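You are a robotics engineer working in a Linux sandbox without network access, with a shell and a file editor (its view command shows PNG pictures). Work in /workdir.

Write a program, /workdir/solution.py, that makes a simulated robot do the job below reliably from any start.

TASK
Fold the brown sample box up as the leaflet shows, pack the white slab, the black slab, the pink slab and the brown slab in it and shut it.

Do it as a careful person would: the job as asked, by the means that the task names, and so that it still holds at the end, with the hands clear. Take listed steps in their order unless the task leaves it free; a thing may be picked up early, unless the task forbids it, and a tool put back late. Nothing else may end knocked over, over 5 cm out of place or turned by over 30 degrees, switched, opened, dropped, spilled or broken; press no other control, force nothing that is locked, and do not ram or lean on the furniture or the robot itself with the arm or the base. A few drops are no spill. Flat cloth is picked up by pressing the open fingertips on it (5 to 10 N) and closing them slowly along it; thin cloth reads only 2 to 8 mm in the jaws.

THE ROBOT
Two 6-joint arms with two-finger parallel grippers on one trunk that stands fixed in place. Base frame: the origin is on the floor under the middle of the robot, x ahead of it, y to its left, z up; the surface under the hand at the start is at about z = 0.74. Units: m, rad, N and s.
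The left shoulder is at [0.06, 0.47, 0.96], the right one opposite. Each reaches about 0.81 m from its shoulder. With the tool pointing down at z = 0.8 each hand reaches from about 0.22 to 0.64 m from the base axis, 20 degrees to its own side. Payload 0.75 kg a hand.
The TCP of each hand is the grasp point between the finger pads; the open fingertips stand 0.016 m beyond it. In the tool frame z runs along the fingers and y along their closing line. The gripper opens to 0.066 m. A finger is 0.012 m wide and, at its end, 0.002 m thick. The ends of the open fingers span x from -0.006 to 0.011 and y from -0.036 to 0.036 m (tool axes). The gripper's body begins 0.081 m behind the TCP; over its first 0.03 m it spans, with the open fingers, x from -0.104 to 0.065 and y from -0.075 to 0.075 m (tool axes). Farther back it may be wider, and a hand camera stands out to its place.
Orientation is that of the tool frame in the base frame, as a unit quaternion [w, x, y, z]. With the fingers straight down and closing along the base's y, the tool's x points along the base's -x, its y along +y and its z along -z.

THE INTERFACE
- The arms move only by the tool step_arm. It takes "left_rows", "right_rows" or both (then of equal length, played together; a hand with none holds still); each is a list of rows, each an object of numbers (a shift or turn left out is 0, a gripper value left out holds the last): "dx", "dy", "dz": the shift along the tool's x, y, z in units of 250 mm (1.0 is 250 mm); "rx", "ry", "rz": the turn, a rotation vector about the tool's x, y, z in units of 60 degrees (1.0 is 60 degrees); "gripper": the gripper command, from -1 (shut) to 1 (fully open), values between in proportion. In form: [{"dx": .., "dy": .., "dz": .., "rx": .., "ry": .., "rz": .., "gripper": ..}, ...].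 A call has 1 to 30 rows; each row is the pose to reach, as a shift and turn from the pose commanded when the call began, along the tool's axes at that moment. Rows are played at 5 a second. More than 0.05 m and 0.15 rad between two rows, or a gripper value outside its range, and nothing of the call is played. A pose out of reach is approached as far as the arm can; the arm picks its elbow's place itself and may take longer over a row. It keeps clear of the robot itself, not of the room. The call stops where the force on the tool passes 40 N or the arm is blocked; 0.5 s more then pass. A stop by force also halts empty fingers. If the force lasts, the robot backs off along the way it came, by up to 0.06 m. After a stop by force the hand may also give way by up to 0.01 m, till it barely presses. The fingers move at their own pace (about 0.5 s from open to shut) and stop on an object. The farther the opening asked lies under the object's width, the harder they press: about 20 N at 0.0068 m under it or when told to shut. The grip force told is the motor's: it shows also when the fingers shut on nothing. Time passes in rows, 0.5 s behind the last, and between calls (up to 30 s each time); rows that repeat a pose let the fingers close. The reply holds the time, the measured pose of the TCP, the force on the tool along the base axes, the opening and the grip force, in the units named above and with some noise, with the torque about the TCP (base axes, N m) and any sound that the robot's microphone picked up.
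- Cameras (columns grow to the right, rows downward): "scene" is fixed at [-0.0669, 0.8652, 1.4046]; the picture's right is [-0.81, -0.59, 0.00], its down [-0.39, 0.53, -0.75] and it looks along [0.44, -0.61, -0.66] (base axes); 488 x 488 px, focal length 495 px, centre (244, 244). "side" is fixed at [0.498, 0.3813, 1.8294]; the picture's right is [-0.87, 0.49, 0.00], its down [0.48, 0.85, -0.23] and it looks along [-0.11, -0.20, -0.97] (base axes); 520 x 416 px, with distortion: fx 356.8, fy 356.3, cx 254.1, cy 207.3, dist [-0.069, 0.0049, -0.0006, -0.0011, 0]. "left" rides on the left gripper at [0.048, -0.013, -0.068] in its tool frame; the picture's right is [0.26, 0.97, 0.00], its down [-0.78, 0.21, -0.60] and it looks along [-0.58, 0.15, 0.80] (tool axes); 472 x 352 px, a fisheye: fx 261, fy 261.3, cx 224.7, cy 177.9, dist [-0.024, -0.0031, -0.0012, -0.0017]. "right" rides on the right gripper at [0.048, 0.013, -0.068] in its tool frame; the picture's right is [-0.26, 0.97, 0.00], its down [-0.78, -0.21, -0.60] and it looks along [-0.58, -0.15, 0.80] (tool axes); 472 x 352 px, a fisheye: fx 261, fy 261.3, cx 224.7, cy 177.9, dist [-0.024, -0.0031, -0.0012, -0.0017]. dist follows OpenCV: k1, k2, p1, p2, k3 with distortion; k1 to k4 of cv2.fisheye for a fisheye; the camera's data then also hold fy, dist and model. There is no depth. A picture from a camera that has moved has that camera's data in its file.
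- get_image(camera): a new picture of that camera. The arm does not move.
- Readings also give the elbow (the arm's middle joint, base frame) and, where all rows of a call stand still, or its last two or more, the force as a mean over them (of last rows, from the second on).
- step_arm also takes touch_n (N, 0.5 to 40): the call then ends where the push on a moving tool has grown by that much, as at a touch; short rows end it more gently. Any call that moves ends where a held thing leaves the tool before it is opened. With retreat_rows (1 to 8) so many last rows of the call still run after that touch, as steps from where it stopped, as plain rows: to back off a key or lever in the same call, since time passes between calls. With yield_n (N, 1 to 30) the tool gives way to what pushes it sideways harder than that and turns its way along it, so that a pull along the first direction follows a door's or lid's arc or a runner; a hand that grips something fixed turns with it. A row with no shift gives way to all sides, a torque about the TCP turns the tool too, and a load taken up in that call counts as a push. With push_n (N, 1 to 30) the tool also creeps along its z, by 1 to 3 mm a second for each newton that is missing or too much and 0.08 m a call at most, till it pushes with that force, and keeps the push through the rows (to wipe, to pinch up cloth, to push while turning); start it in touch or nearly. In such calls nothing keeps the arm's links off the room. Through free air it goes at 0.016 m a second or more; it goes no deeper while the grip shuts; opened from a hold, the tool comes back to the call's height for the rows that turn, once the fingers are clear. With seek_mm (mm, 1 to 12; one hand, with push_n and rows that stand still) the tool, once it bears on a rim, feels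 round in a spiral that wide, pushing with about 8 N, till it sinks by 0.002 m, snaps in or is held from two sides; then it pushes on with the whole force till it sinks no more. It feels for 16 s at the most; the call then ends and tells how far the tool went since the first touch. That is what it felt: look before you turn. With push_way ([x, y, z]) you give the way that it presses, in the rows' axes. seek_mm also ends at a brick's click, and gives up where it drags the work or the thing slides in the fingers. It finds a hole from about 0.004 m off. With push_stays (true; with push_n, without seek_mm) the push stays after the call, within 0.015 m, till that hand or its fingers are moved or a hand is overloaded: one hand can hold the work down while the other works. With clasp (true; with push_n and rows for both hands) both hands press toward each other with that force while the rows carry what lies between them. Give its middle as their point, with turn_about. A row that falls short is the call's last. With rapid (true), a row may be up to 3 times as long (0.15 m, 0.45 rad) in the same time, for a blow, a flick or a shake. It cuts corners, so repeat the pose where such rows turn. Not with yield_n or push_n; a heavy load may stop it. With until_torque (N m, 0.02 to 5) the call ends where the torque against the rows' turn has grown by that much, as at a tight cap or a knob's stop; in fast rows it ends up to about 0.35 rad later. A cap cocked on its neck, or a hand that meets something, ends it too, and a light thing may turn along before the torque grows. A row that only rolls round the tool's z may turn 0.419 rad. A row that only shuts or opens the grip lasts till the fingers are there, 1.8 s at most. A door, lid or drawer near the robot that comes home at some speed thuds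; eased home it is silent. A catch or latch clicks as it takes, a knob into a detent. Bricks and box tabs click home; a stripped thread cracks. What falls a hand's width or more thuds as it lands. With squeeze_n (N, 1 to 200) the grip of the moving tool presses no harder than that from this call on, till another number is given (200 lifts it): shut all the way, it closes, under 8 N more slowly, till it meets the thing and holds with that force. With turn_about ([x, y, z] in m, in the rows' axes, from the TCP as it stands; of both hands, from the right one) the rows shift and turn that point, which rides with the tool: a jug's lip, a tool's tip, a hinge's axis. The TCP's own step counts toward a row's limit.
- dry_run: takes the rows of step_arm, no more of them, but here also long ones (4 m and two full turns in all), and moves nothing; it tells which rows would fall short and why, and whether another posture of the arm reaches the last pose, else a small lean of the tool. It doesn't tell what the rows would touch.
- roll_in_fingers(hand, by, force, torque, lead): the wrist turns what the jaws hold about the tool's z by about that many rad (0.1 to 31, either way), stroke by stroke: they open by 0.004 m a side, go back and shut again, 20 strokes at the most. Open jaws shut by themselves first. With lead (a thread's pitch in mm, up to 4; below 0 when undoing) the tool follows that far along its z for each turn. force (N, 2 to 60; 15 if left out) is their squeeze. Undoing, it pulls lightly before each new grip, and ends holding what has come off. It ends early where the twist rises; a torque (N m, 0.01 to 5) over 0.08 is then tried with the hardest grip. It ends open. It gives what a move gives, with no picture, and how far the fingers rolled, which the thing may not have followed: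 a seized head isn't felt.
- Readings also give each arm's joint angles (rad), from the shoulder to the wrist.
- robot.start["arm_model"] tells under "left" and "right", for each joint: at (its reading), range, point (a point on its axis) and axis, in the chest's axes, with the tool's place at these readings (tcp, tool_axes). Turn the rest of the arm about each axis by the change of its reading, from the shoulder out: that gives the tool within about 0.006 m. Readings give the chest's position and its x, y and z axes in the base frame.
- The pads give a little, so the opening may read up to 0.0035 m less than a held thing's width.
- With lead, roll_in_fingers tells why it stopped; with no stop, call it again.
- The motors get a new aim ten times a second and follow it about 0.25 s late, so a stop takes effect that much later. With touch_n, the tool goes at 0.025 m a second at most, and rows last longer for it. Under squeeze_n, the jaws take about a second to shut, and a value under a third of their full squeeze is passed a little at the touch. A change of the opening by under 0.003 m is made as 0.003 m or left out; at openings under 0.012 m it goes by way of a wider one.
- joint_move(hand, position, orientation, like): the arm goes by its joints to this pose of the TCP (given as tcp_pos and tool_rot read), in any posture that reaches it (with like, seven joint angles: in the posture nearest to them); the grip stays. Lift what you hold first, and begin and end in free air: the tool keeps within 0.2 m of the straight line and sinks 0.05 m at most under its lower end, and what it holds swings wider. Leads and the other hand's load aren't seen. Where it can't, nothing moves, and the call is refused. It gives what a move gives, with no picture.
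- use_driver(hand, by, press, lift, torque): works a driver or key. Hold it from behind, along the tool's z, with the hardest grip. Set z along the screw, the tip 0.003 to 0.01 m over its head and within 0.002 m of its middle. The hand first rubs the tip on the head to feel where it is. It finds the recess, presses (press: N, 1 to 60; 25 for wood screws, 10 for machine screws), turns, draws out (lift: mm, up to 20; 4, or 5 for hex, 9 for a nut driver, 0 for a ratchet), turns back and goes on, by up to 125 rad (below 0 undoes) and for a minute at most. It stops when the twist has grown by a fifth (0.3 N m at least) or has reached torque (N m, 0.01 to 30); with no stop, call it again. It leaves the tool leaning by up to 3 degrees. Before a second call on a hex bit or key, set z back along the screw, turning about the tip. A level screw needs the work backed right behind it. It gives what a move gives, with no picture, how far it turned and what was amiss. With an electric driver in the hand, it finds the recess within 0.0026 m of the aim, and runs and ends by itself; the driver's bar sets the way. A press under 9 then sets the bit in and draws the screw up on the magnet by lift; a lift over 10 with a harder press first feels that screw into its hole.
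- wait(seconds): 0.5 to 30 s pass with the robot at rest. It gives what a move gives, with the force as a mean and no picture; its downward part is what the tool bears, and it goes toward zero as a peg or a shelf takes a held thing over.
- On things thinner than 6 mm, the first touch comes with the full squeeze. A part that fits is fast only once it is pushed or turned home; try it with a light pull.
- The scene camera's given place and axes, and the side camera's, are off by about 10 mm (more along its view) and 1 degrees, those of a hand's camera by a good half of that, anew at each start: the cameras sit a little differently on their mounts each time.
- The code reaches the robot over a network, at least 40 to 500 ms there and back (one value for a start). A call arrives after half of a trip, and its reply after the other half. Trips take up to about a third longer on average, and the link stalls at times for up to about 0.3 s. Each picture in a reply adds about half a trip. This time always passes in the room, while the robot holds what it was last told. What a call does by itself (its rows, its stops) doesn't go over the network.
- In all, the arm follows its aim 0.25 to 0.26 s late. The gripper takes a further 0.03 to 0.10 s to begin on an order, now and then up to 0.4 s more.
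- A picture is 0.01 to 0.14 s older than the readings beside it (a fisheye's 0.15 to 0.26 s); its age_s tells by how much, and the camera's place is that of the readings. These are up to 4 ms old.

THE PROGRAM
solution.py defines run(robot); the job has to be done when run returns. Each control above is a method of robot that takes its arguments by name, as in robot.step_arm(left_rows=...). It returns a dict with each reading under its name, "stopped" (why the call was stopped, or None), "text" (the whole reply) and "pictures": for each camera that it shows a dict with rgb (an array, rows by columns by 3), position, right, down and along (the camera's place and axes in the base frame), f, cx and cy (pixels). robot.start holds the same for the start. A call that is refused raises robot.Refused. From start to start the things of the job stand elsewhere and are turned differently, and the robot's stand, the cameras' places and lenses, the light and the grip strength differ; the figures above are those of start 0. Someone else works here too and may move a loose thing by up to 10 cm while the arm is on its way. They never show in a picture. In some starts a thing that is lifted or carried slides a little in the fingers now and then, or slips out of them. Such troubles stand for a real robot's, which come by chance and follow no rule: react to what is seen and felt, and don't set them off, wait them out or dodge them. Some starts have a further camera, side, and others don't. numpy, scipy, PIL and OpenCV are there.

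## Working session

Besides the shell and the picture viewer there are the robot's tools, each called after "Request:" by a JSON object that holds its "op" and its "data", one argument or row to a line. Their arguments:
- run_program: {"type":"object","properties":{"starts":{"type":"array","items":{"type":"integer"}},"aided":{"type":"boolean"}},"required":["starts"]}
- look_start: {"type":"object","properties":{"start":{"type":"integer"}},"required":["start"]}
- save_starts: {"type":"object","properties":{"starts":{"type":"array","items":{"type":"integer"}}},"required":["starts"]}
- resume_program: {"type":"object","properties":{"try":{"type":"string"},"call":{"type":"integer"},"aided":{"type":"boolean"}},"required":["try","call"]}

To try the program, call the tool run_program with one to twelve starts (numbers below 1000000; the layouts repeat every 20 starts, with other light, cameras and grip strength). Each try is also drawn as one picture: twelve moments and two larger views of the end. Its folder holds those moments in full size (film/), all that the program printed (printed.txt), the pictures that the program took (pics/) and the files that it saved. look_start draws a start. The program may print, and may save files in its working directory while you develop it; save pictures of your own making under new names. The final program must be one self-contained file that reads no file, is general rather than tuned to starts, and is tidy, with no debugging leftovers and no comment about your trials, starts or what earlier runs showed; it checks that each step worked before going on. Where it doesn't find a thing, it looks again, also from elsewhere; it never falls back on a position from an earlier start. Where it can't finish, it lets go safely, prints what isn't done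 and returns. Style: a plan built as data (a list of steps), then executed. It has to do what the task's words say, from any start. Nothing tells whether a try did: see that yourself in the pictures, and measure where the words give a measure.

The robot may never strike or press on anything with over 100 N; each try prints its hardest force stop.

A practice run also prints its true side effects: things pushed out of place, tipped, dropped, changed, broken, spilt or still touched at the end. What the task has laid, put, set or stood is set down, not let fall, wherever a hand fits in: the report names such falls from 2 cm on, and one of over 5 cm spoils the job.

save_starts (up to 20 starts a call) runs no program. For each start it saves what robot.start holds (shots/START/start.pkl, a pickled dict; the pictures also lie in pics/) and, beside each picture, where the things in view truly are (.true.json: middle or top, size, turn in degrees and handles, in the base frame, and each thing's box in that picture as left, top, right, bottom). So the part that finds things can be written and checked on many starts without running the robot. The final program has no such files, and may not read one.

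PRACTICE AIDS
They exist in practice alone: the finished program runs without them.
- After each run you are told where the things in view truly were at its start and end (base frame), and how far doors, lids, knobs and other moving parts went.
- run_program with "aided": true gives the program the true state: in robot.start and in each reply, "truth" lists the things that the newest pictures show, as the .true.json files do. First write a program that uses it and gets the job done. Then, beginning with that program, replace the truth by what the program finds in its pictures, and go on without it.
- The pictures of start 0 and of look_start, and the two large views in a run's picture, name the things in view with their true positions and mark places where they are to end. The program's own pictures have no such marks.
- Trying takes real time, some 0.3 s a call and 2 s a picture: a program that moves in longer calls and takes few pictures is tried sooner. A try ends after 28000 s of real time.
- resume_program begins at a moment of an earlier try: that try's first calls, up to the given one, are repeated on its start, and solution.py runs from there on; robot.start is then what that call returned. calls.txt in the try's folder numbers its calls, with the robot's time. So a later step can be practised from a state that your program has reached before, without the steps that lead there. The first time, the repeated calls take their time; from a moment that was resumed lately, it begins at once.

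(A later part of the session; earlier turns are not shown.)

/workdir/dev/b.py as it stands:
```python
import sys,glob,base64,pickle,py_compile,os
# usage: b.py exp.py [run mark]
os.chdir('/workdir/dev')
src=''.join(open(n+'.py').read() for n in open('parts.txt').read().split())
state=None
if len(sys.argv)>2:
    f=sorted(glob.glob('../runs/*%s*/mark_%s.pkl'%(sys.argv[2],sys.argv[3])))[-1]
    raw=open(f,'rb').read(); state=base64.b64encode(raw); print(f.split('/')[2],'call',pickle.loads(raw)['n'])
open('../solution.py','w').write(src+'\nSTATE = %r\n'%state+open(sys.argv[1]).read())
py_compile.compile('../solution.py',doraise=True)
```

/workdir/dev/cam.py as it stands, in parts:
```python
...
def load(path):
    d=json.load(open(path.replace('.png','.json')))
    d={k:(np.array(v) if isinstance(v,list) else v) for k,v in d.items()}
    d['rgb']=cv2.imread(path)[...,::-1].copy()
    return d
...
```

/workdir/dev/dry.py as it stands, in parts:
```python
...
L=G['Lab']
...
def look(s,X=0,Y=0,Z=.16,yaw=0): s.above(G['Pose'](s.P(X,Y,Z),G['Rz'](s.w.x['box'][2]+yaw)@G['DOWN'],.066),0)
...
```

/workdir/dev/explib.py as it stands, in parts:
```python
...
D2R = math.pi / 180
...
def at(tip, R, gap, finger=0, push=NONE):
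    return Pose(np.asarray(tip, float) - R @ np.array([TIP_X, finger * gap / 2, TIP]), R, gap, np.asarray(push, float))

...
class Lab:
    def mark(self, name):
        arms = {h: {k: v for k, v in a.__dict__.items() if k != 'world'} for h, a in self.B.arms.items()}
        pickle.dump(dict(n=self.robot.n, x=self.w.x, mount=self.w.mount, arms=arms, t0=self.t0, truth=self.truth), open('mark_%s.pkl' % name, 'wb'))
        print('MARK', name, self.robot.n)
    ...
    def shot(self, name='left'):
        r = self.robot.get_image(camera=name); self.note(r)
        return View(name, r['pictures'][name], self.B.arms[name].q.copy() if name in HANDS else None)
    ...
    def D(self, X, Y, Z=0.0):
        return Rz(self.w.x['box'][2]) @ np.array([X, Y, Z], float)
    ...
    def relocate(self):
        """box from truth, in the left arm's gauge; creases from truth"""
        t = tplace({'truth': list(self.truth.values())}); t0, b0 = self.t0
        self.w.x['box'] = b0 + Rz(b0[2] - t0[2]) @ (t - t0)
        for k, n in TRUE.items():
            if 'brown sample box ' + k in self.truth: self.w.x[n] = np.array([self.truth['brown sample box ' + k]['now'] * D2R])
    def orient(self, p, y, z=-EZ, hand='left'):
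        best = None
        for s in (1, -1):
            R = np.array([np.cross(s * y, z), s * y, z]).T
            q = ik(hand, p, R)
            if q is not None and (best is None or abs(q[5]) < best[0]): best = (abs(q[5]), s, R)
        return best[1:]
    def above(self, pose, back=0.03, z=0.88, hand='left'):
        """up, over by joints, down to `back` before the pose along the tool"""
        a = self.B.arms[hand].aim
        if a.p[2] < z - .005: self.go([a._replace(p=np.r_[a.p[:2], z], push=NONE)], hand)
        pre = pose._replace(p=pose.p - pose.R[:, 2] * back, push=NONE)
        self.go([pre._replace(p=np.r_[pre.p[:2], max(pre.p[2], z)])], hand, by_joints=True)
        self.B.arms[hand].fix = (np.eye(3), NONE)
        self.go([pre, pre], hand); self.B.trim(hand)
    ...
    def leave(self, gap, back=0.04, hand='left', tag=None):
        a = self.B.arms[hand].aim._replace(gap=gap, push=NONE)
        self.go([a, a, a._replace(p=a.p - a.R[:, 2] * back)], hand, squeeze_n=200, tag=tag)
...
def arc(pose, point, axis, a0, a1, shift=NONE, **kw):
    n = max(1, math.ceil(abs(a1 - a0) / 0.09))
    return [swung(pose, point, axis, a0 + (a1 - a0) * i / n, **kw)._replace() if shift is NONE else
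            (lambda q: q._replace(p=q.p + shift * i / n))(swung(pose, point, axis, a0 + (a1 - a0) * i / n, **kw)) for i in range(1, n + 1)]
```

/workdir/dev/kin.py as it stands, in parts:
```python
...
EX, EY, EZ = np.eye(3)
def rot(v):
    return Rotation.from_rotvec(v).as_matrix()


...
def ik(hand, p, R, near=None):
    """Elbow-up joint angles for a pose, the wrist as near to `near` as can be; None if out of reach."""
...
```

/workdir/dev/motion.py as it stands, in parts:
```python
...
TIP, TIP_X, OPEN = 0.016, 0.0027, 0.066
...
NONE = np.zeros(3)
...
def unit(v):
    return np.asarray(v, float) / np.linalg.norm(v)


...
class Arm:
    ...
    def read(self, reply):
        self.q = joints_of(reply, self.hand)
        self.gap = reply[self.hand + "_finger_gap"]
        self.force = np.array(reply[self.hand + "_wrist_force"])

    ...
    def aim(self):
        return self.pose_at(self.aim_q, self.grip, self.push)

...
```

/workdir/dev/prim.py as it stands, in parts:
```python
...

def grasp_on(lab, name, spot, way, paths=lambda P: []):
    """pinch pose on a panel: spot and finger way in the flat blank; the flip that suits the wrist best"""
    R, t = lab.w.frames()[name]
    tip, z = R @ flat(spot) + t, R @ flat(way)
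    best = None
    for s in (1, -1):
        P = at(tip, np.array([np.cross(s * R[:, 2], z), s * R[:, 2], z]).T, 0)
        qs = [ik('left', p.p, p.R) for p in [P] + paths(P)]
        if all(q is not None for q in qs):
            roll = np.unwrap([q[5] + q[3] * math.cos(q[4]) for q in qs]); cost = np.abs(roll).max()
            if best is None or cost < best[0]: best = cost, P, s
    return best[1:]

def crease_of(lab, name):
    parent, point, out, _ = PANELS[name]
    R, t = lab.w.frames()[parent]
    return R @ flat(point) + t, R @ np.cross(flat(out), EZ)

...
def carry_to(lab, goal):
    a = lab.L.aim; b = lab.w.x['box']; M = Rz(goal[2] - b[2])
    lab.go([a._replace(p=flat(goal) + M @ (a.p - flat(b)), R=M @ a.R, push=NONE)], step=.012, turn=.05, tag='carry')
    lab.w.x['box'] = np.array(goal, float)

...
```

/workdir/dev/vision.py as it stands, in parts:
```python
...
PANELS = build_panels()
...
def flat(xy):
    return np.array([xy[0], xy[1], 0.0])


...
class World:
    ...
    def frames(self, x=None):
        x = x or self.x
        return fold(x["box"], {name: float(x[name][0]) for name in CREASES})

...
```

Request:
{"op": "resume_program", "data": {
  "try": "026_start11",
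  "call": 208,
  "aided": true
}}

```text
start 11: the program ran to its end; ended at 502 s after 12 calls; force stops 0; side effects: none; picture: runs/027_start11/film.png
truly, at the start (base frame, m): brown sample box middle [0.375, 0.269, 0.741], turned 1.0 degrees; white slab middle [0.456, -0.212, 0.759], turned 10.0 degrees; brown sample box inside top [0.375, 0.271, 0.743], turned 1.0 degrees; black slab middle [0.545, -0.199, 0.759], turned 5.0 degrees; pink slab middle [0.441, -0.108, 0.759], turned 7.0 degrees; brown slab middle [0.53, -0.095, 0.759], turned 12.0 degrees; sample job board middle [0.493, -0.154, 0.744], turned 8.0 degrees; brown sample box inner wall middle [0.379, 0.09, 0.741], turned to 0.0 degrees (shut 90.0, open 0.0); brown sample box front wall middle [0.378, 0.147, 0.741], turned to -0.0 degrees (shut 90.0, open 0.0); brown sample box left side middle [0.257, 0.266, 0.741], turned to 0.0 degrees (shut 90.0, open 0.0); brown sample box wall top middle [0.378, 0.118, 0.741], turned to -0.0 degrees (shut 90.0, open 0.0); brown sample box left front ear middle [0.261, 0.144, 0.741], turned to -0.0 degrees (shut 90.0, open 0.0); brown sample box right side middle [0.492, 0.272, 0.741], turned to 0.0 degrees (shut 90.0, open 0.0); brown sample box right front ear middle [0.495, 0.15, 0.741], turned to -0.0 degrees (shut 90.0, open 0.0); brown sample box back wall middle [0.371, 0.391, 0.741], turned to -0.0 degrees (shut 90.0, open 0.0); brown sample box left back ear middle [0.255, 0.388, 0.741], turned to 0.0 degrees (shut 90.0, open 0.0)
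truly, at the end (base frame, m): brown sample box middle [0.357, 0.36, 0.742], turned 0.0 degrees; white slab middle [0.456, -0.212, 0.759], turned 10.0 degrees; brown sample box inside top [0.357, 0.361, 0.743], turned 0.0 degrees; black slab middle [0.545, -0.199, 0.759], turned 5.0 degrees; pink slab middle [0.441, -0.108, 0.759], turned 7.0 degrees; brown slab middle [0.53, -0.095, 0.759], turned 12.0 degrees; brown sample box wall top middle [0.358, 0.266, 0.793], turned to 80.0 degrees (shut 90.0, open 0.0); brown sample box inner wall middle [0.358, 0.27, 0.769], turned to 99.0 degrees (shut 90.0, open 0.0); brown sample box front wall middle [0.358, 0.263, 0.767], turned to 89.5 degrees (shut 90.0, open 0.0); brown sample box left front ear middle [0.295, 0.266, 0.768], turned to 89.6 degrees (shut 90.0, open 0.0); brown sample box right side middle [0.449, 0.36, 0.767], turned to 88.8 degrees (shut 90.0, open 0.0); brown sample box left side middle [0.265, 0.359, 0.767], turned to 88.8 degrees (shut 90.0, open 0.0); brown sample box right back ear middle [0.42, 0.457, 0.768], turned to 82.5 degrees (shut 90.0, open 0.0); brown sample box left back ear middle [0.293, 0.456, 0.768], turned to 82.2 degrees (shut 90.0, open 0.0); brown sample box back wall middle [0.356, 0.482, 0.742], turned to -0.1 degrees (shut 90.0, open 0.0); sample job board middle [0.493, -0.154, 0.744], turned 8.0 degrees
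truly, parts that move: brown sample box inner wall turns from 90 (shut) to 0 (open) degrees: 0 at the start, 0 to 106.5 on the way, 99 at the end; brown sample box front wall turns from 90 (shut) to 0 (open) degrees: -0 at the start, -0 to 90.5 on the way, 89.5 at the end; brown sample box left side turns from 90 (shut) to 0 (open) degrees: 0 at the start, 0 to 90.1 on the way, 88.8 at the end; brown sample box wall top turns from 90 (shut) to 0 (open) degrees: -0 at the start, -0 to 97.5 on the way, 80 at the end; brown sample box left front ear turns from 90 (shut) to 0 (open) degrees: -0 at the start, -0 to 101.4 on the way, 89.6 at the end; brown sample box right side turns from 90 (shut) to 0 (open) degrees: 0 at the start, 0 to 90 on the way, 88.8 at the end; brown sample box right front ear turns from 90 (shut) to 0 (open) degrees: -0 at the start, -0 to 96.3 on the way, 89.6 at the end; brown sample box back wall turns from 90 (shut) to 0 (open) degrees: -0 at the start, -2.4 to -0 on the way, -0.1 at the end
low      e[1 2 6] r[-0.4 -0.5  0.1] F[ 2  0 10] g26.4/2 | box 360,360,741 y0 t0 S-=90 FE-=90 FW=89 WT=97 IW=54 
sq       e[1 2 6] r[-0.3 -0.3 -0. ] F[-11   9   9] g19.6/33 | box 360,361,741 y0 t0 S-=90 FE-=90 FW=89 WT=95 IW=65 
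roll     e[0 1 4] r[-0.1 -0.2  0.2] F[-5  6  5] g14.0/33 | box 358,361,741 y0 t0 S-=89 FE-=90 FW=89 WT=77 IW=93 
roll     e[-1  1  4] r[-0.2 -0.1  0.2] F[-9  8  3] g12.0/33 | box 357,362,749 y0 t4 S-=89 FE-=90 FW=89 WT=72 IW=101 
roll     e[-2  1  3] r[-0.5 -0.   0.5] F[-8  9  3] g11.8/33 | box 356,361,758 y1 t10 S-=89 FE-=90 FW=89 WT=72 IW=102 
back     e[-1  2  4] r[ 0.2  0.1 -0.1] F[ 8 -8 -2] g11.4/33 | box 358,359,742 y0 t0 S-=89 FE-=90 FW=89 WT=71 IW=103 
back     e[-1  2  6] r[-0.1 -0.1  0. ] F[ 4 -3  0] g8.2/33 | box 357,360,742 y0 t0 S-=88 FE-=90 FW=90 WT=74 IW=106 
over     e[0 1 6] r[ 0.1 -0.2 -0.6] F[ 7 -5  9] g9.4/33 | box 357,360,741 y0 t0 S-=89 FE-=90 FW=90 WT=80 IW=100 ['heard: click, click']
back     e[-1  2  4] r[-0.3  0.   0.1] F[-10   8  14] g8.4/33 | box 357,360,742 y0 t0 S-=89 FE-=90 FW=90 WT=80 IW=100 
off      e[-2  1  2] r[-0.  -0.1 -0.1] F[-1  2 -8] g50.0/0 | box 357,360,742 y0 t0 S-=89 FE-=90 FW=90 WT=80 IW=99
```

```bash
cd /workdir/dev
cat >> prim.py <<'E'

def lock(lab):
    ax = lab.D(-1, 0)
    s, R0 = lab.orient(lab.P(0, -.1, .05), lab.D(0, -1))
    def pose(z, lean, gap, F=0.0):
        "outer fingertip on the front wall"
        return at(lab.P(0, -.098, z), rot(ax * lean * D2R) @ R0, gap, s, -EZ * F)
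    def go(tag, *ps, g=None):
        for _ in range(3):
            if not lab.go([p if g is None else p._replace(gap=g) for p in ps], step=.003, turn=.04, tag=tag): break
    go('low', pose(.028, 0, .028), pose(.016, 0, .026))
    go('sq', pose(.016, 0, .022), pose(.017, -6, .02), pose(.017, -9, .014), g=0)
    go('over', pose(.016, 0, .010, 5), pose(.016, 8, .010, 8), g=0)
    go('over', pose(.016, 13, .010, 14), g=0)
    go('back', pose(.018, 0, .010, 0), g=0)

def backpitch(lab, angle=95, goal=None):
    P = lab.L.aim._replace(push=NONE)
    h, ax = crease_of(lab, 'back')
    lab.go(arc(P, h, ax, 0, -angle / 2 * D2R), tag='pitch')
    lab.go(arc(P, h, ax, -angle / 2 * D2R, -angle * D2R), tag='pitch')
    lab.go(arc(P, h, ax, -angle * D2R, 0), tag='back')
    if goal is not None: carry_to(lab, goal)
    lab.leave(.04, .05, tag='off')
E
cat > exp.py <<'E'
SHOW = ('FW', 'WT', 'IW', 'BE-', 'BE+', 'S-', 'BW', 'LID', 'FLAP', 'W-', 'W+')
def run(robot):
    lab = Lab(robot); lab.relocate()
    lock(lab); lab.mark('k')
    lab.shot('scene')
    backpitch(lab, goal=(.38, .22, 0)); lab.look(0, .05, .22); lab.shot('scene'); lab.look(0, .15, .30, 1.57); lab.mark('p')
E
python3 b.py exp.py 026 v;  python3 dry.py
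```

```text
026_start11 call 208
low rows 6 low 112 xmin 295 xmax 465 reach 356 q4min 0.63 q [-32  24 119  -2  36 -31]
sq rows 6 low 102 xmin 295 xmax 465 reach 378 q4min 0.63 q [-37  26 114   8  44 -44]
over rows 8 low 100 xmin 295 xmax 465 reach 374 q4min 0.54 q [-29  23 122 -15  31 -18]
over rows 3 low 92 xmin 296 xmax 465 reach 342 q4min 0.50 q [-26  22 124 -25  29  -6]
back rows 6 low 96 xmin 295 xmax 465 reach 360 q4min 0.52 q [-33  24 118  -2  37 -32]
pitch rows 10 low 124 xmin 999 xmax 465 reach 351 q4min 0.63 q [  7   6 129 -55  64  40]
pitch rows 10 low 103 xmin 297 xmax 466 reach 389 q4min 1.21 q [ 38  37 111 -60 112  63]
back rows 19 low 114 xmin 295 xmax 466 reach 377 q4min 0.63 q [-33  24 118  -2  37 -32]
carry rows 13 low 114 xmin 297 xmax 486 reach 471 q4min 0.66 q [-47  39  89  -2  51 -46]
off rows 4 low 114 xmin 317 xmax 486 reach 475 q4min 0.89 q [-47  33  88  -2  58 -46]
```

Request:
{"op": "resume_program", "data": {
  "try": "026_start11",
  "call": 208,
  "aided": true
}}

```text
start 11: the program ran to its end; ended at 523 s after 19 calls; force stops 0; side effects: none; picture: runs/028_start11/film.png
truly, at the start (base frame, m): brown sample box middle [0.375, 0.269, 0.741], turned 1.0 degrees; white slab middle [0.456, -0.212, 0.759], turned 10.0 degrees; brown sample box inside top [0.375, 0.271, 0.743], turned 1.0 degrees; black slab middle [0.545, -0.199, 0.759], turned 5.0 degrees; pink slab middle [0.441, -0.108, 0.759], turned 7.0 degrees; brown slab middle [0.53, -0.095, 0.759], turned 12.0 degrees; sample job board middle [0.493, -0.154, 0.744], turned 8.0 degrees; brown sample box inner wall middle [0.379, 0.09, 0.741], turned to 0.0 degrees (shut 90.0, open 0.0); brown sample box front wall middle [0.378, 0.147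, 0.741], turned to -0.0 degrees (shut 90.0, open 0.0); brown sample box left side middle [0.257, 0.266, 0.741], turned to 0.0 degrees (shut 90.0, open 0.0); brown sample box wall top middle [0.378, 0.118, 0.741], turned to -0.0 degrees (shut 90.0, open 0.0); brown sample box left front ear middle [0.261, 0.144, 0.741], turned to -0.0 degrees (shut 90.0, open 0.0); brown sample box right side middle [0.492, 0.272, 0.741], turned to 0.0 degrees (shut 90.0, open 0.0); brown sample box right front ear middle [0.495, 0.15, 0.741], turned to -0.0 degrees (shut 90.0, open 0.0); brown sample box back wall middle [0.371, 0.391, 0.741], turned to -0.0 degrees (shut 90.0, open 0.0); brown sample box left back ear middle [0.255, 0.388, 0.741], turned to 0.0 degrees (shut 90.0, open 0.0)
truly, at the end (base frame, m): brown sample box middle [0.379, 0.219, 0.741], turned 0.0 degrees; white slab middle [0.456, -0.212, 0.759], turned 10.0 degrees; brown sample box inside top [0.379, 0.221, 0.743], turned 0.0 degrees; black slab middle [0.545, -0.199, 0.759], turned 5.0 degrees; pink slab middle [0.441, -0.108, 0.759], turned 7.0 degrees; brown slab middle [0.53, -0.095, 0.759], turned 12.0 degrees; brown sample box lid middle [0.378, 0.446, 0.8], turned to -1.2 degrees (shut 90.0, open 0.0); brown sample box lid flap middle [0.377, 0.549, 0.845], turned to 0.1 degrees (shut 90.0, open 0.0); brown sample box left lid wing middle [0.271, 0.448, 0.802], turned to 1.1 degrees (shut 90.0, open 0.0); brown sample box right lid wing middle [0.485, 0.449, 0.802], turned to 1.1 degrees (shut 90.0, open 0.0); brown sample box left back ear middle [0.315, 0.315, 0.768], turned to 82.2 degrees (shut 90.0, open 0.0); brown sample box wall top middle [0.38, 0.125, 0.793], turned to 75.4 degrees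 (shut 90.0, open 0.0); brown sample box right back ear middle [0.442, 0.316, 0.768], turned to 82.5 degrees (shut 90.0, open 0.0); sample job board middle [0.493, -0.154, 0.744], turned 8.0 degrees; brown sample box back wall middle [0.378, 0.339, 0.752], turned to 24.9 degrees (shut 90.0, open 0.0); brown sample box front wall middle [0.38, 0.122, 0.767], turned to 89.6 degrees (shut 90.0, open 0.0)
truly, parts that move: brown sample box inner wall turns from 90 (shut) to 0 (open) degrees: 0 at the start, 0 to 107.4 on the way, 103.6 at the end; brown sample box front wall turns from 90 (shut) to 0 (open) degrees: -0 at the start, -0 to 90.5 on the way, 89.6 at the end; brown sample box left side turns from 90 (shut) to 0 (open) degrees: 0 at the start, 0 to 90 on the way, 88.5 at the end; brown sample box wall top turns from 90 (shut) to 0 (open) degrees: -0 at the start, -0 to 97.4 on the way, 75.4 at the end; brown sample box left front ear turns from 90 (shut) to 0 (open) degrees: -0 at the start, -0 to 89.6 on the way, 89.6 at the end; brown sample box right side turns from 90 (shut) to 0 (open) degrees: 0 at the start, 0 to 90 on the way, 88.5 at the end; brown sample box right front ear turns from 90 (shut) to 0 (open) degrees: -0 at the start, -0 to -0 on the way, -0 at the end; brown sample box back wall turns from 90 (shut) to 0 (open) degrees: -0 at the start, -1.2 to 88 on the way, 24.9 at the end
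low      e[1 2 6] r[-0.4 -0.5  0.1] F[ 2  0 10] g26.4/2 | box 360,360,741 y0 t0 S-=90 BE-=82 BE+=83 FW=89 WT=97 IW=54 
sq       e[1 2 4] r[ 0.  -0.2  0.1] F[-10  10   7] g12.6/30 | box 359,360,743 y0 t1 S-=89 BE-=82 BE+=83 FW=89 WT=73 IW=99 
over     e[0 2 5] r[-0.  -0.5 -0.5] F[ 9 -7  5] g9.4/33 | box 359,361,741 y0 t0 S-=88 BE-=82 BE+=82 FW=90 WT=73 IW=107 
over     e[0 1 5] r[ 0.5 -0.6 -0.8] F[11 -8 12] g11.6/33 | box 359,361,741 y0 t0 S-=89 BE-=82 BE+=82 FW=90 WT=78 IW=102 
back     e[-1  2  2] r[-0.1 -0.1  0.5] F[-10   8   2] g8.4/31 | box 357,360,743 y1 t0 S-=88 BE-=82 BE+=82 FW=90 WT=74 IW=107 
MARK k 213
pitch    e[-2  1  4] r[ 0.5 -0.8 -0. ] F[-5 -1  4] g8.4/31 | box 358,393,820 y1 t44 S-=89 BE-=83 BE+=83 FW=90 WT=77 IW=104 BW=31 LID=13 
pitch    e[1 5 4] r[ 0.6 -0.8  0.5] F[-7 -7  6] g8.4/31 | box 360,468,842 y1 t92 S-=89 BE-=89 BE+=89 FW=90 WT=76 IW=105 BW=88 LID=4 
back     e[0 1 4] r[-0.5 -0.2  0.3] F[-10   7   3] g8.4/31 | box 356,359,743 y1 t1 S-=88 BE-=82 BE+=82 FW=90 WT=73 IW=107 BW=25 
carry    e[-1  3  3] r[-0.  -0.2  0.3] F[-10  12   4] g8.4/31 | box 379,219,742 y0 t0 S-=88 BE-=82 BE+=82 FW=90 WT=73 IW=107 BW=25 
off      e[-3  2 -3] r[0.4 0.3 0.1] F[ 0  2 -8] g40.2/0 | box 379,219,741 y0 t0 S-=88 BE-=82 BE+=82 FW=90 WT=75 IW=104 BW=25 
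look     e[0 0 0] r[0. 0. 0.] F[11 -7 -1] g65.6/0 | box 379,219,741 y0 t0 S-=88 BE-=82 BE+=82 FW=90 WT=75 IW=104 BW=25 
look     e[-3  1  4] r[-0.2 -0.8  0.1] F[ 1  0 -7] g65.6/0 | box 379,219,741 y0 t0 S-=88 BE-=82 BE+=82 FW=90 WT=75 IW=104 BW=25 
MARK p 227
```

```bash
cd /workdir/dev
cat >> prim.py <<'E'

def pressrim(lab, forces=(10, 20), X=0.0):
    s, R = lab.orient(lab.P(X, -.09, .06), lab.D(1, 0))
    P = at(lab.P(X, -.0905, .055), R, OPEN)
    lab.above(P, .02)
    for F in forces: lab.go([P, P._replace(push=-EZ * F), P._replace(push=-EZ * F)], step=.005, tag='rim')
    lab.leave(OPEN, .03, tag='off')

def wing1(lab, sx, end=95):
    name = 'wing' + '+-'[sx < 0]
    h, ax = crease_of(lab, name); th = lab.w.x[name][0]
    P, s = grasp_on(lab, name, (sx * .110, .290), unit((-sx * .2, -1)), lambda P: arc(P, h, ax, 0, end * D2R - th))
    lab.above(P._replace(gap=.035), 0.04)
    lab.go([P._replace(gap=.035)], step=0.01)
    lab.go([P, P, P], squeeze_n=200, tag='pinch')
    lab.go(arc(P, h, ax, 0, end * D2R - th), tag='fold')
    lab.go(arc(P, h, ax, end * D2R - th, 48 * D2R - th))
    lab.leave(0.025, tag='off'); lab.w.x[name] = np.array([46 * D2R])

def overfold(lab, name, spot, e, top=148, d=.017, flat_to=180):
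    w = lab.w; beta = w.x['back'][0]; th = w.x[name][0] / D2R; width = .043; r = width - d
    out0 = PANELS[name][2]
    def hinge(b):
        R, t = w.frames(dict(w.x, back=np.array([b]), lid=w.x['lid'] * b / beta))['lid']
        return R @ flat(spot) + t, R @ flat(out0), R @ np.cross(flat(out0), EZ)
    def pose(b, t, hand, gap, finger=1, F=0.0, along=r):
        """the fingertip on the panel's back (finger 1) with the panel at t and the fingers at hand degrees"""
        h, out, ax = hinge(b)
        way, z = rot(ax * t * D2R) @ out, -rot(ax * hand * D2R) @ out
        y = s * np.cross(-z, ax)
        return at(h + way * along + np.cross(way, ax) * .0015 * finger, np.array([np.cross(y, z), y, z]).T, gap, s * finger, -EZ * F)
    best = None
    for s in (1, -1):
        qs = [ik('left', *pose(b, t, t, 0)[:2]) for b, t in ((beta, e), (0, 90), (0, 120), (0, top))]
        if any(q is None for q in qs): continue
        cost = np.abs(np.unwrap([q[5] + q[3] * math.cos(q[4]) for q in qs])).max()
        if best is None or cost < best[0]: best = cost, s
    s = best[1]
    P0 = pose(beta, (e + th) / 2, e, .036, 0)
    lab.above(P0, .03)
    lab.go([P0], step=.01)
    P1 = pose(beta, e, e, 0, 0)
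    lab.go([P1, P1, P1], squeeze_n=200, tag='pinch')
    lab.go([pose(beta * (1 - k), e + (90 - e) * k, e + (90 - e) * k, 0, 0) for k in np.linspace(0, 1, 7)[1:]], tag='down')
    lab.go([pose(0, t, t, 0, 0, 3) for t in np.linspace(90, top, 12)[1:]], tag='fold')
    lab.go([pose(0, top + 2, top - 22, .013, 1, 5)], step=.004, tag='open', in_step=True)
    lab.go([pose(0, top + 4, top - 45, .026, 1, 6), pose(0, 160, 92, .028, 1, 7)], step=.004, tag='pivot', in_step=True)
    lab.go([pose(0, flat_to, 92, .028, 1, 12)] * 2, step=.004, tag='flat')
    lab.go([pose(0, t, 92, .028, 1, F) for t, F in ((165, 6), (145, 4), (125, 2), (105, 1))], step=.006, tag='back')
    P1 = pose(0, 92, 92, 0, 0)
    lab.go([P1, P1, P1], squeeze_n=200, tag='again')
    lab.go([pose(beta * k, 92, 92, 0, 0) for k in np.linspace(0, 1, 6)[1:]])
    lab.leave(.03, tag='off'); w.x[name] = np.array([90 * D2R])
E
cat > exp.py <<'E'
SHOW = ('WT', 'IW', 'BW', 'LID', 'FLAP', 'W-', 'W+')
def run(robot):
    lab = Lab(robot); lab.relocate()
    pressrim(lab)
    wing1(lab, -1); lab.look(0, .15, .30, 1.57)
    wing1(lab, 1); lab.look(0, .15, .30, 1.57); lab.mark('w')
    overfold(lab, 'flap', (0, .3295), 30); lab.look(0, .15, .30, 1.57); lab.mark('x')
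    overfold(lab, 'wing-', (-.0868, .25), 78); lab.look(0, .15, .30, 1.57); lab.mark('y')
    overfold(lab, 'wing+', (.0868, .25), 78); lab.look(0, .15, .30, 1.57); lab.mark('z')
E
python3 b.py exp.py 028 p;  python3 dry.py
```

```text
028_start11 call 227
rim rows 7 low 152 xmin 999 xmax 453 reach 470 q4min 0.96 q [-47  34  90  -2  55  43]
rim rows 7 low 152 xmin 999 xmax 453 reach 468 q4min 0.96 q [-47  34  90  -2  55  43]
off rows 7 low 152 xmin 999 xmax 453 reach 472 q4min 0.96 q [-47  31  89  -2  59  43]
   ! rows 20 low 99 xmin 165 xmax 550 reach 473 q4min 1.16 q [ 59  19 133 -42  86  75]
   ! rows 3 low 62 xmin 165 xmax 340 reach 298 q4min 1.42 q [ 59  26 132 -42  81  79]
   ! rows 4 low 46 xmin 167 xmax 349 reach 292 q4min 1.31 q [ 54  28 137 -48  75  82]
   ! rows 3 low 46 xmin 174 xmax 349 reach 276 q4min 1.31 q [ 54  28 137 -48  75  82]
pinch rows 3 low 46 xmin 174 xmax 349 reach 276 q4min 1.31 q [ 54  28 137 -48  75  82]
   ! rows 19 low 37 xmin 152 xmax 382 reach 300 q4min 1.26 q [ 40  19 132 -42  75 -28]
fold rows 19 low 37 xmin 152 xmax 382 reach 300 q4min 1.26 q [ 40  19 132 -42  75 -28]
off rows 4 low 38 xmin 260 xmax 382 reach 292 q4min 1.26 q [ 53  17 133 -41  79  25]
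pinch rows 3 low 46 xmin 397 xmax 568 reach 513 q4min 1.73 q [  26   53   75  -50   99 -133]
fold rows 19 low 37 xmin 361 xmax 591 reach 511 q4min 1.39 q [ 27  35  98 -51  80 -36]
off rows 4 low 38 xmin 472 xmax 592 reach 503 q4min 1.58 q [ 28  44  79 -46  96 -89]
pinch rows 3 low 150 xmin 999 xmax 479 reach 381 q4min 1.26 q [ 33  18 113 -33  72  49]
down rows 6 low 124 xmin 999 xmax 479 reach 373 q4min 0.60 q [ 15  18 126  -2  35  15]
   ! rows 12 low 3 xmin 310 xmax 481 reach 352 q4min 0.58 q [-21  40 120  57  65 -69]
fold rows 12 low 3 xmin 310 xmax 481 reach 352 q4min 0.58 q [-21  40 120  57  65 -69]
open rows 4 low 13 xmin 311 xmax 481 reach 344 q4min 0.81 q [-13  28 126  48  47 -54]
pivot rows 8 low 57 xmin 309 xmax 480 reach 322 q4min 0.53 q [  7  20 128   2  31   3]
flat rows 4 low 96 xmin 309 xmax 480 reach 317 q4min 0.51 q [  6  21 128   2  29   3]
back rows 8 low 100 xmin 309 xmax 480 reach 320 q4min 0.52 q [ 10  18 127   1  34   7]
again rows 3 low 121 xmin 999 xmax 479 reach 324 q4min 0.59 q [ 13  18 126   1  34  10]
off rows 4 low 174 xmin 999 xmax 481 reach 347 q4min 0.97 q [-11   3 121  26  63 -25]
   ! rows 3 low 114 xmin 182 xmax 329 reach 217 q4min 0.76 q [-32  -6 150  37  43  30]
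   ! rows 3 low 117 xmin 189 xmax 336 reach 217 q4min 0.76 q [-32  -5 149  36  44  31]
pinch rows 3 low 117 xmin 189 xmax 336 reach 217 q4min 0.76 q [-32  -5 149  36  44  31]
down rows 8 low 119 xmin 193 xmax 362 reach 227 q4min 0.45 q [  0   6 147  -2  26  90]
   ! rows 11 low 3 xmin 371 xmax 457 reach 440 q4min 0.57 q [ 0 48 98 -2 91 90]
fold rows 11 low 3 xmin 371 xmax 457 reach 440 q4min 0.57 q [ 0 48 98 -2 91 90]
open rows 4 low 13 xmin 430 xmax 457 reach 427 q4min 1.19 q [  0  33 113  -2  68  90]
pivot rows 6 low 57 xmin 252 xmax 445 reach 364 q4min 0.49 q [  0  15 138  -2  28  90]
flat rows 4 low 96 xmin 252 xmax 407 reach 274 q4min 0.46 q [  0  17 137  -2  26  90]
back rows 8 low 100 xmin 245 xmax 406 reach 273 q4min 0.47 q [  0   9 142  -2  30  90]
again rows 3 low 121 xmin 999 xmax 368 reach 236 q4min 0.49 q [  0   7 145  -2  28  90]
off rows 4 low 131 xmin 999 xmax 370 reach 288 q4min 0.93 q [-28  -2 134  20  62  49]
pinch rows 3 low 117 xmin 560 xmax 567 reach 467 q4min 1.31 q [-13  32  90  18  75  66]
down rows 6 low 119 xmin 557 xmax 562 reach 455 q4min 0.75 q [  0  27 108  -2  43  90]
   ! rows 13 low 3 xmin 289 xmax 524 reach 378 q4min 0.00 q [  0  35 150  -3 -65  90]
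fold rows 13 low 3 xmin 289 xmax 524 reach 378 q4min 0.00 q [  0  35 150  -3 -65  90]
open rows 4 low 13 xmin 289 xmax 437 reach 248 q4min 0.38 q [  0  22 143  -3 -22  91]
pivot rows 6 low 57 xmin 301 xmax 494 reach 354 q4min 0.03 q [  0  24 120  -2  33  90]
flat rows 4 low 96 xmin 341 xmax 494 reach 353 q4min 0.55 q [  0  25 120  -2  31  90]
back rows 8 low 100 xmin 341 xmax 513 reach 373 q4min 0.56 q [  0  24 115  -2  38  90]
again rows 3 low 121 xmin 999 xmax 531 reach 392 q4min 0.69 q [  0  26 110  -2  40  90]
off rows 4 low 131 xmin 999 xmax 532 reach 423 q4min 1.01 q [-18  20 102  23  64  61]
```

```bash
cd /workdir/dev; python3 - <<'E'
s=open('prim.py').read()
s=s.replace("""            roll = np.unwrap([q[5] + q[3] * math.cos(q[4]) for q in qs]); cost = np.abs(roll).max()
""","""            roll = np.unwrap([q[5] + q[3] * math.cos(q[4]) for q in qs]); cost = np.abs(roll).max() + 100 * max(cramped(p) for p in [P] + paths(P))
""")
s=s.replace("def grasp_on(","""GRIPPER = np.array([[x, y, z] for x in (-.104, .065) for y in (-.075, .075) for z in (-.081, -.111)])
def cramped(P):
    c = GRIPPER @ P.R.T + P.p
    return max(0, np.max((.19 - c[:, 0]) * (c[:, 2] < .87)), c[:, 0].max() - .57)

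def grasp_on(""")
s=s.replace("def wing1(lab, sx, end=95):","def wing1(lab, sx, end=95, goal=None):").replace("unit((-sx * .2, -1))","unit((-sx * .05, -1))")
s=s.replace("""    lab.leave(0.025, tag='off'); lab.w.x[name]""","""    if goal is not None: carry_to(lab, goal)
    lab.leave(0.025, tag='off'); lab.w.x[name]""")
s=s.replace("def overfold(lab, name, spot, e, top=148, d=.017, flat_to=180):","def overfold(lab, name, spot, e, top=148, d=.017, flat_to=180, goal=None):")
s=s.replace("""    lab.leave(.03, tag='off'); w.x[name]""","""    if goal is not None: carry_to(lab, goal)
    lab.leave(.03, tag='off'); w.x[name]""")
open('prim.py','w').write(s)
E
cat > exp.py <<'E'
SHOW = ('WT', 'IW', 'BW', 'LID', 'FLAP', 'W-', 'W+')
def run(robot):
    lab = Lab(robot); lab.relocate()
    pressrim(lab)
    wing1(lab, 1, goal=(.405, .22, 0)); lab.look(0, .15, .30, 1.57)
    wing1(lab, -1); lab.look(0, .15, .30, 1.57); lab.mark('w')
    overfold(lab, 'flap', (0, .3295), 30); lab.look(0, .15, .30, 1.57); lab.mark('x')
    overfold(lab, 'wing-', (-.0868, .25), 78, goal=(.38, .22, 0)); lab.look(0, .15, .30, 1.57); lab.mark('y')
    overfold(lab, 'wing+', (.0868, .25), 78); lab.look(0, .15, .30, 1.57); lab.mark('z')
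E
python3 b.py exp.py 028 p;  python3 dry.py | grep '!'
```

```text
028_start11 call 227
   ! rows 11 low 3 xmin 342 xmax 511 reach 380 q4min 0.64 q [-20  42 114  57  67 -64]
   ! rows 11 low 3 xmin 404 xmax 487 reach 471 q4min 0.62 q [ 0 51 89 -2 96 90]
   ! rows 11 low 3 xmin 297 xmax 530 reach 385 q4min 0.01 q [ -1  35 149  -3 -63  91]
```

Request:
{"op": "resume_program", "data": {
  "try": "028_start11",
  "call": 227,
  "aided": true
}}

```text
start 11: the program ran to its end; ended at 733 s after 81 calls; force stops 0; side effects: none; picture: runs/029_start11/film.png
truly, at the start (base frame, m): brown sample box middle [0.375, 0.269, 0.741], turned 1.0 degrees; white slab middle [0.456, -0.212, 0.759], turned 10.0 degrees; brown sample box inside top [0.375, 0.271, 0.743], turned 1.0 degrees; black slab middle [0.545, -0.199, 0.759], turned 5.0 degrees; pink slab middle [0.441, -0.108, 0.759], turned 7.0 degrees; brown slab middle [0.53, -0.095, 0.759], turned 12.0 degrees; sample job board middle [0.493, -0.154, 0.744], turned 8.0 degrees; brown sample box inner wall middle [0.379, 0.09, 0.741], turned to 0.0 degrees (shut 90.0, open 0.0); brown sample box front wall middle [0.378, 0.147, 0.741], turned to -0.0 degrees (shut 90.0, open 0.0); brown sample box left side middle [0.257, 0.266, 0.741], turned to 0.0 degrees (shut 90.0, open 0.0); brown sample box wall top middle [0.378, 0.118, 0.741], turned to -0.0 degrees (shut 90.0, open 0.0); brown sample box left front ear middle [0.261, 0.144, 0.741], turned to -0.0 degrees (shut 90.0, open 0.0); brown sample box right side middle [0.492, 0.272, 0.741], turned to 0.0 degrees (shut 90.0, open 0.0); brown sample box right front ear middle [0.495, 0.15, 0.741], turned to -0.0 degrees (shut 90.0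, open 0.0); brown sample box back wall middle [0.371, 0.391, 0.741], turned to -0.0 degrees (shut 90.0, open 0.0); brown sample box left back ear middle [0.255, 0.388, 0.741], turned to 0.0 degrees (shut 90.0, open 0.0)
truly, at the end (base frame, m): brown sample box middle [0.453, 0.228, 0.741], turned 0.0 degrees; white slab middle [0.456, -0.212, 0.759], turned 10.0 degrees; brown sample box inside top [0.453, 0.23, 0.743], turned 0.0 degrees; black slab middle [0.545, -0.199, 0.759], turned 5.0 degrees; pink slab middle [0.441, -0.108, 0.759], turned 7.0 degrees; brown slab middle [0.53, -0.095, 0.759], turned 12.0 degrees; brown sample box lid flap middle [0.455, 0.531, 0.856], turned to 86.9 degrees (shut 90.0, open 0.0); brown sample box right lid wing middle [0.541, 0.449, 0.82], turned to 91.3 degrees (shut 90.0, open 0.0); brown sample box lid middle [0.454, 0.455, 0.8], turned to -0.9 degrees (shut 90.0, open 0.0); brown sample box left lid wing middle [0.347, 0.457, 0.804], turned to 8.3 degrees (shut 90.0, open 0.0); brown sample box right back ear middle [0.517, 0.324, 0.767], turned to 82.4 degrees (shut 90.0, open 0.0); brown sample box left back ear middle [0.39, 0.325, 0.767], turned to 82.3 degrees (shut 90.0, open 0.0); brown sample box back wall middle [0.453, 0.348, 0.752], turned to 24.7 degrees (shut 90.0, open 0.0); sample job board middle [0.493, -0.154, 0.744], turned 8.0 degrees; brown sample box wall top middle [0.452, 0.134, 0.793], turned to 90.5 degrees (shut 90.0, open 0.0); brown sample box left front ear middle [0.39, 0.135, 0.767], turned to 89.6 degrees (shut 90.0, open 0.0)
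truly, parts that move: brown sample box inner wall turns from 90 (shut) to 0 (open) degrees: 0 at the start, 0 to 107.4 on the way, 88.6 at the end; brown sample box front wall turns from 90 (shut) to 0 (open) degrees: -0 at the start, -0 to 90.5 on the way, 89.4 at the end; brown sample box left side turns from 90 (shut) to 0 (open) degrees: 0 at the start, 0 to 90 on the way, 89.2 at the end; brown sample box wall top turns from 90 (shut) to 0 (open) degrees: -0 at the start, -0 to 97.4 on the way, 90.5 at the end; brown sample box left front ear turns from 90 (shut) to 0 (open) degrees: -0 at the start, -0 to 89.7 on the way, 89.6 at the end; brown sample box right side turns from 90 (shut) to 0 (open) degrees: 0 at the start, 0 to 90 on the way, 89.2 at the end; brown sample box right front ear turns from 90 (shut) to 0 (open) degrees: -0 at the start, -0 to -0 on the way, -0 at the end; brown sample box back wall turns from 90 (shut) to 0 (open) degrees: -0 at the start, -1.2 to 88 on the way, 24.7 at the end
[ 0.2 -0.7  0.2] F[-10  -1   4] g0.0/26 | box 449,233,760 y-1 t11 WT=90 IW=89 BW=22 LID=-2 FLAP=87 W-=8 W+=44 
fold     e[2 3 1] r[-0.3 -1.1  0.4] F[-22   0  19] g0.0/26 | box 449,238,777 y-1 t21 WT=90 IW=89 BW=21 FLAP=87 W-=8 W+=44 
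open     e[-2  2 -5] r[-0.2  0.5  0.8] F[12  1 -2] g12.0/0 | box 450,238,776 y-1 t21 WT=90 IW=89 BW=21 FLAP=87 W-=8 W+=44 
pivot    e[-4  2 -7] r[-0.1  0.9  0.2] F[12  0 -7] g29.2/0 | box 452,236,773 y-1 t19 WT=90 IW=89 BW=20 FLAP=87 W-=8 W+=44 
flat     e[-5  2 -1] r[-0.1  0.8  0.3] F[-20  -1  29] g27.2/0 | box 452,237,775 y-1 t20 WT=90 IW=89 BW=20 FLAP=87 W-=8 W+=44 
back     e[ 0  3 -2] r[-0.1  0.4  0.2] F[12 -1 -7] g29.2/0 | box 453,233,761 y-1 t11 WT=90 IW=89 BW=20 LID=-2 FLAP=87 W-=8 W+=44 
again    e[-1  3 -1] r[-0.1 -0.1  0.2] F[12  0 -6] g0.0/25 | box 453,233,759 y-1 t10 WT=90 IW=89 BW=20 LID=-2 FLAP=87 W-=8 W+=44 
carry    e[0 2 1] r[-0.  -0.5  0.4] F[13 -3 -5] g0.0/25 | box 453,231,741 y-1 t0 WT=90 IW=89 BW=20 LID=-2 FLAP=87 W-=8 W+=44 
off      e[0 1 0] r[-0.1 -0.4  0.4] F[  0   1 -10] g30.0/0 | box 453,231,741 y-1 t0 WT=90 IW=89 BW=20 LID=-2 FLAP=87 W-=8 W+=44 
look     e[-1  0  1] r[-0.4 -0.1 -0.1] F[ 2 -2 -7] g66.0/0 | box 453,231,741 y-1 t0 WT=90 IW=89 BW=20 LID=-2 FLAP=87 W-=8 W+=44 
MARK y 289
pinch    e[-1  2 -6] r[ 0.3  0.5 -0.1] F[24 -2  0] g1.8/32 | box 454,226,753 y0 t6 WT=90 IW=89 BW=18 FLAP=87 W-=8 W+=75 
down     e[ 3 -1  5] r[ 0.5 -0.4 -0.3] F[15 -2  2] g2.0/33 | box 456,234,772 y0 t18 WT=90 IW=89 BW=19 FLAP=87 W-=8 W+=87 
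fold     e[3 0 2] r[ 0.9  0.1 -0.4] F[ 8 -2 12] g1.8/33 | box 456,239,773 y-2 t19 WT=90 IW=89 BW=19 FLAP=87 W-=8 W+=147 
open     e[3 2 1] r[ 0.6 -0.1 -0.1] F[-3  0 -4] g13.6/2 | box 455,239,773 y-2 t19 WT=90 IW=89 BW=19 FLAP=87 W-=8 W+=150 
pivot    e[ 1  1 -2] r[ 0.1 -0.2 -0.2] F[-11  -2   7] g26.2/1 | box 456,237,773 y0 t19 WT=90 IW=89 BW=19 FLAP=87 W-=8 W+=163 
flat     e[2 1 2] r[ 0.3 -0.2 -0.3] F[-1 -1 25] g28.6/0 | box 456,237,773 y-1 t19 WT=90 IW=89 BW=19 FLAP=87 W-=8 W+=172 
back     e[0 2 0] r[0.2 0.  0. ] F[-15   0   3] g29.2/0 | box 458,232,761 y1 t12 WT=90 IW=89 BW=19 LID=-2 FLAP=87 W-=8 W+=98 
again    e[2 0 1] r[ 0.3 -0.4 -0.1] F[-15   0   2] g1.8/33 | box 456,232,756 y0 t9 WT=90 IW=89 BW=18 LID=-4 FLAP=87 W-=8 W+=92 
off      e[-1 -2 -3] r[ 0.3  0.4 -0.2] F[ 0  2 -9] g29.8/0 | box 453,228,741 y0 t0 WT=90 IW=89 BW=25 FLAP=87 W-=8 W+=91 
look     e[ 1 -3  3] r[ 0.  -0.6 -0.6] F[10 -1  0] g65.0/0 | box 453,228,741 y0 t0 WT=90 IW=89 BW=25 FLAP=87 W-=8 W+=91 
MARK z 308
```

```bash
cd /workdir; head -30 runs/029_start11/printed.txt | cut -c1-130
```

```text
rim      e[-1 -1  0] r[ 0.1 -0.2 -0.2] F[-8  8 21] g65.0/0 | box 379,218,741 y1 t0 WT=83 IW=96 BW=25 ['heard: click, click']
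rim      e[-1  0 -2] r[ 0.2 -0.2 -0.3] F[-3  2 32] g64.8/0 | box 379,218,741 y1 t0 WT=90 IW=89 BW=24 
off      e[-1  0 -5] r[ 0.4  0.2 -0.3] F[ 1  0 -8] g65.6/0 | box 379,218,741 y1 t0 WT=91 IW=89 BW=24 
 approached as far as the arm can: row 12 (row 12: the arm can't take that pose from this posture; short by 0.008 m and 0.035 rad)
stop     e[0 0 0] r[0. 0. 0.] F[-6  2  5] g53.6/0 | box 379,218,741 y1 t0 WT=91 IW=89 BW=24 
pinch    e[-1 -2 -2] r[-0.4  0.3 -0.1] F[ 5  5 -2] g1.8/33 | box 379,218,742 y0 t0 WT=91 IW=89 BW=25 
fold     e[ 0 -2 -1] r[-0.4  1.9  0.6] F[13  7 -8] g1.8/33 | box 372,219,748 y-2 t3 WT=91 IW=89 BW=22 FLAP=-5 W+=88 
carry    e[-1 -2  0] r[0.  0.3 0.1] F[-14  -6   4] g1.8/33 | box 410,215,745 y-1 t2 WT=90 IW=89 BW=24 W+=45 
off      e[-2 -2  0] r[0.2 0.3 0.1] F[-14  -9   3] g24.8/0 | box 410,215,741 y0 t0 WT=90 IW=89 BW=24 W+=44 
, approached as far as the arm can: row 24 (row 24: the arm can't take that pose from this posture; short by 0.006 m and 0.14 rad)
stop     e[0 0 0] r[0. 0. 0.] F[14  1 -8] g48.8/0 | box 410,215,741 y0 t0 WT=90 IW=89 BW=24 W+=44 
h, approached as far as the arm can: row 1 (row 1: the arm can't take that pose from this posture; short by 0.014 m and 0.105 rad)
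stop     e[0 0 0] r[0. 0. 0.] F[14  1 -8] g53.8/0 | box 410,215,741 y0 t0 WT=90 IW=89 BW=24 W+=44 
look     e[0 0 0] r[0. 0. 0.] F[14  1 -8] g53.8/0 | box 410,215,741 y0 t0 WT=90 IW=89 BW=24 W+=44 
h, approached as far as the arm can: row 1 (row 1: the arm can't take that pose from this posture; short by 0.028 m and 0.087 rad)
stop     e[0 0 0] r[0. 0. 0.] F[14  0 -8] g64.8/0 | box 410,215,741 y0 t0 WT=90 IW=89 BW=24 W+=44 
pinch    e[-1 -2 -1] r[-0.1  0.1 -0.1] F[3 5 2] g1.8/33 | box 410,214,743 y0 t1 WT=90 IW=89 BW=25 LID=-2 W+=44 
t of reach, approached as far as the arm can: row 17 (row 17: the arm would meet the robot's body; short by 0.009 m and 0.052 rad)
fold     e[0 0 0] r[0. 0. 0.] F[  4   6 -11] g1.8/33 | box 580,438,891 y46 t4 WT=90 IW=89 BW=22 LID=-5 W-=-2 W+=44 
each, approached as far as the arm can: row 15 (row 15: joint 6 at its end (1 is at the shoulder); short by 0.006 m and 0.122 rad)
stop     e[0 0 0] r[0. 0. 0.] F[-7 -6  5] g2.0/33 | box 484,236,829 y11 t43 WT=90 IW=89 BW=22 LID=-4 W-=22 W+=44 
f reach, approached as far as the arm can: row 5 (row 5: joint 6 at its end (1 is at the shoulder); short by 0.01 m and 0.052 rad)
off      e[0 0 0] r[0. 0. 0.] F[ 7 10 -5] g24.8/0 | box 442,236,748 y-2 t4 WT=90 IW=89 BW=23 LID=-2 W-=8 W+=44 
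look     e[0 0 0] r[0. 0. 0.] F[-11   4  -6] g66.0/0 | box 442,235,741 y-2 t0 WT=90 IW=89 BW=24 W-=8 W+=44 
MARK w 255
pinch    e[-1  0 -4] r[-0.4  0.4  0.1] F[11  7 -6] g1.8/33 | box 445,228,742 y-2 t0 WT=90 IW=89 BW=22 FLAP=29 W-=8 W+=44 
down     e[0 0 1] r[-0.2  0.2  0.7] F[ 4  2 16] g1.8/33 | box 449,238,777 y-1 t22 WT=90 IW=89 BW=22 FLAP=88 W-=8 W+=44 
fold     e[ 1 -2  1] r[-0.6 -0.7  0.6] F[-14   3  20] g1.8/33 | box 450,241,777 y-1 t22 WT=90 IW=89 BW=22 FLAP=147 W-=8 W+=44 
open     e[-2  1 -5] r[-0.1  0.1  0.9] F[11 -1 -2] g13.8/0 | box 450,240,777 y-1 t22 WT=90 IW=89 BW=22 FLAP=156 W-=8 W+=44 
pivot    e[-4  2 -6] r[0.1 1.1 0.7] F[-7 -1  2] g26.8/1 | box 449,236,777 y0 t22 WT=90 IW=89 BW=22 FLAP=167 W-=8 W+=44 
```

```bash
cd /workdir
grep flat runs/029_start11/printed.txt | head -1 | cut -c1-130; cat > /tmp/g2.py <<'E'
import json,glob,numpy as np
for n in range(20):
    T={}
    for f in glob.glob(f'shots/{n}/**/*.true.json',recursive=True):
        d=json.load(open(f))
        if isinstance(d,dict): d=[v for v in d.values() if isinstance(v,list) and v and isinstance(v[0],dict)][0]
        for t in d: T[t['name']]=t
    b=T['sample job board']; bx=T['brown sample box']
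    s=' '.join('%s(%d,%d,%d)'%(k[:2],*(np.array(T[k+' slab']['centre'][:2])*1000),T[k+' slab']['yaw']) for k in('white','black','pink','brown') if k+' slab' in T)
    o=[ (k,t['centre'],t.get('size')) for k,t in T.items() if 'slab' not in k and 'box' not in k and 'board' not in k]
    print(n,'box(%d,%d,%d)'%(*(np.array(bx['centre'][:2])*1000),bx['yaw']),'board(%d,%d,%d)'%(*(np.array(b['centre'][:2])*1000),b['yaw']),s,len(glob.glob(f'shots/{n}/pics/*side.png')), o if n<2 else len(o))
print(b,T['white slab'])
E
python3 /tmp/g2.py
```

```text
flat     e[-1  3  1] r[0.2 0.4 0.9] F[-5  1 28] g27.0/1 | box 450,236,777 y0 t22 WT=90 IW=89 BW=22 FLAP=172 W-=8 W+=44 
0 box(430,306,2) board(470,-131,-154) wh(488,-65,-152) bl(407,-104,-157) pi(534,-159,-155) br(453,-198,-150) 1 []
1 box(377,180,2) board(392,-145,-1) wh(346,-196,1) bl(436,-198,-4) pi(348,-91,-2) br(438,-93,3) 1 []
2 box(391,263,-1) board(500,-111,-135) wh(495,-43,-133) bl(431,-106,-138) pi(569,-117,-136) br(506,-180,-131) 1 0Traceback (most recent call last):
  File "/tmp/g2.py", line 8, in <module>
    b=T['sample job board']; bx=T['brown sample box']
      ~^^^^^^^^^^^^^^^^^^^^
KeyError: 'sample job board'
```

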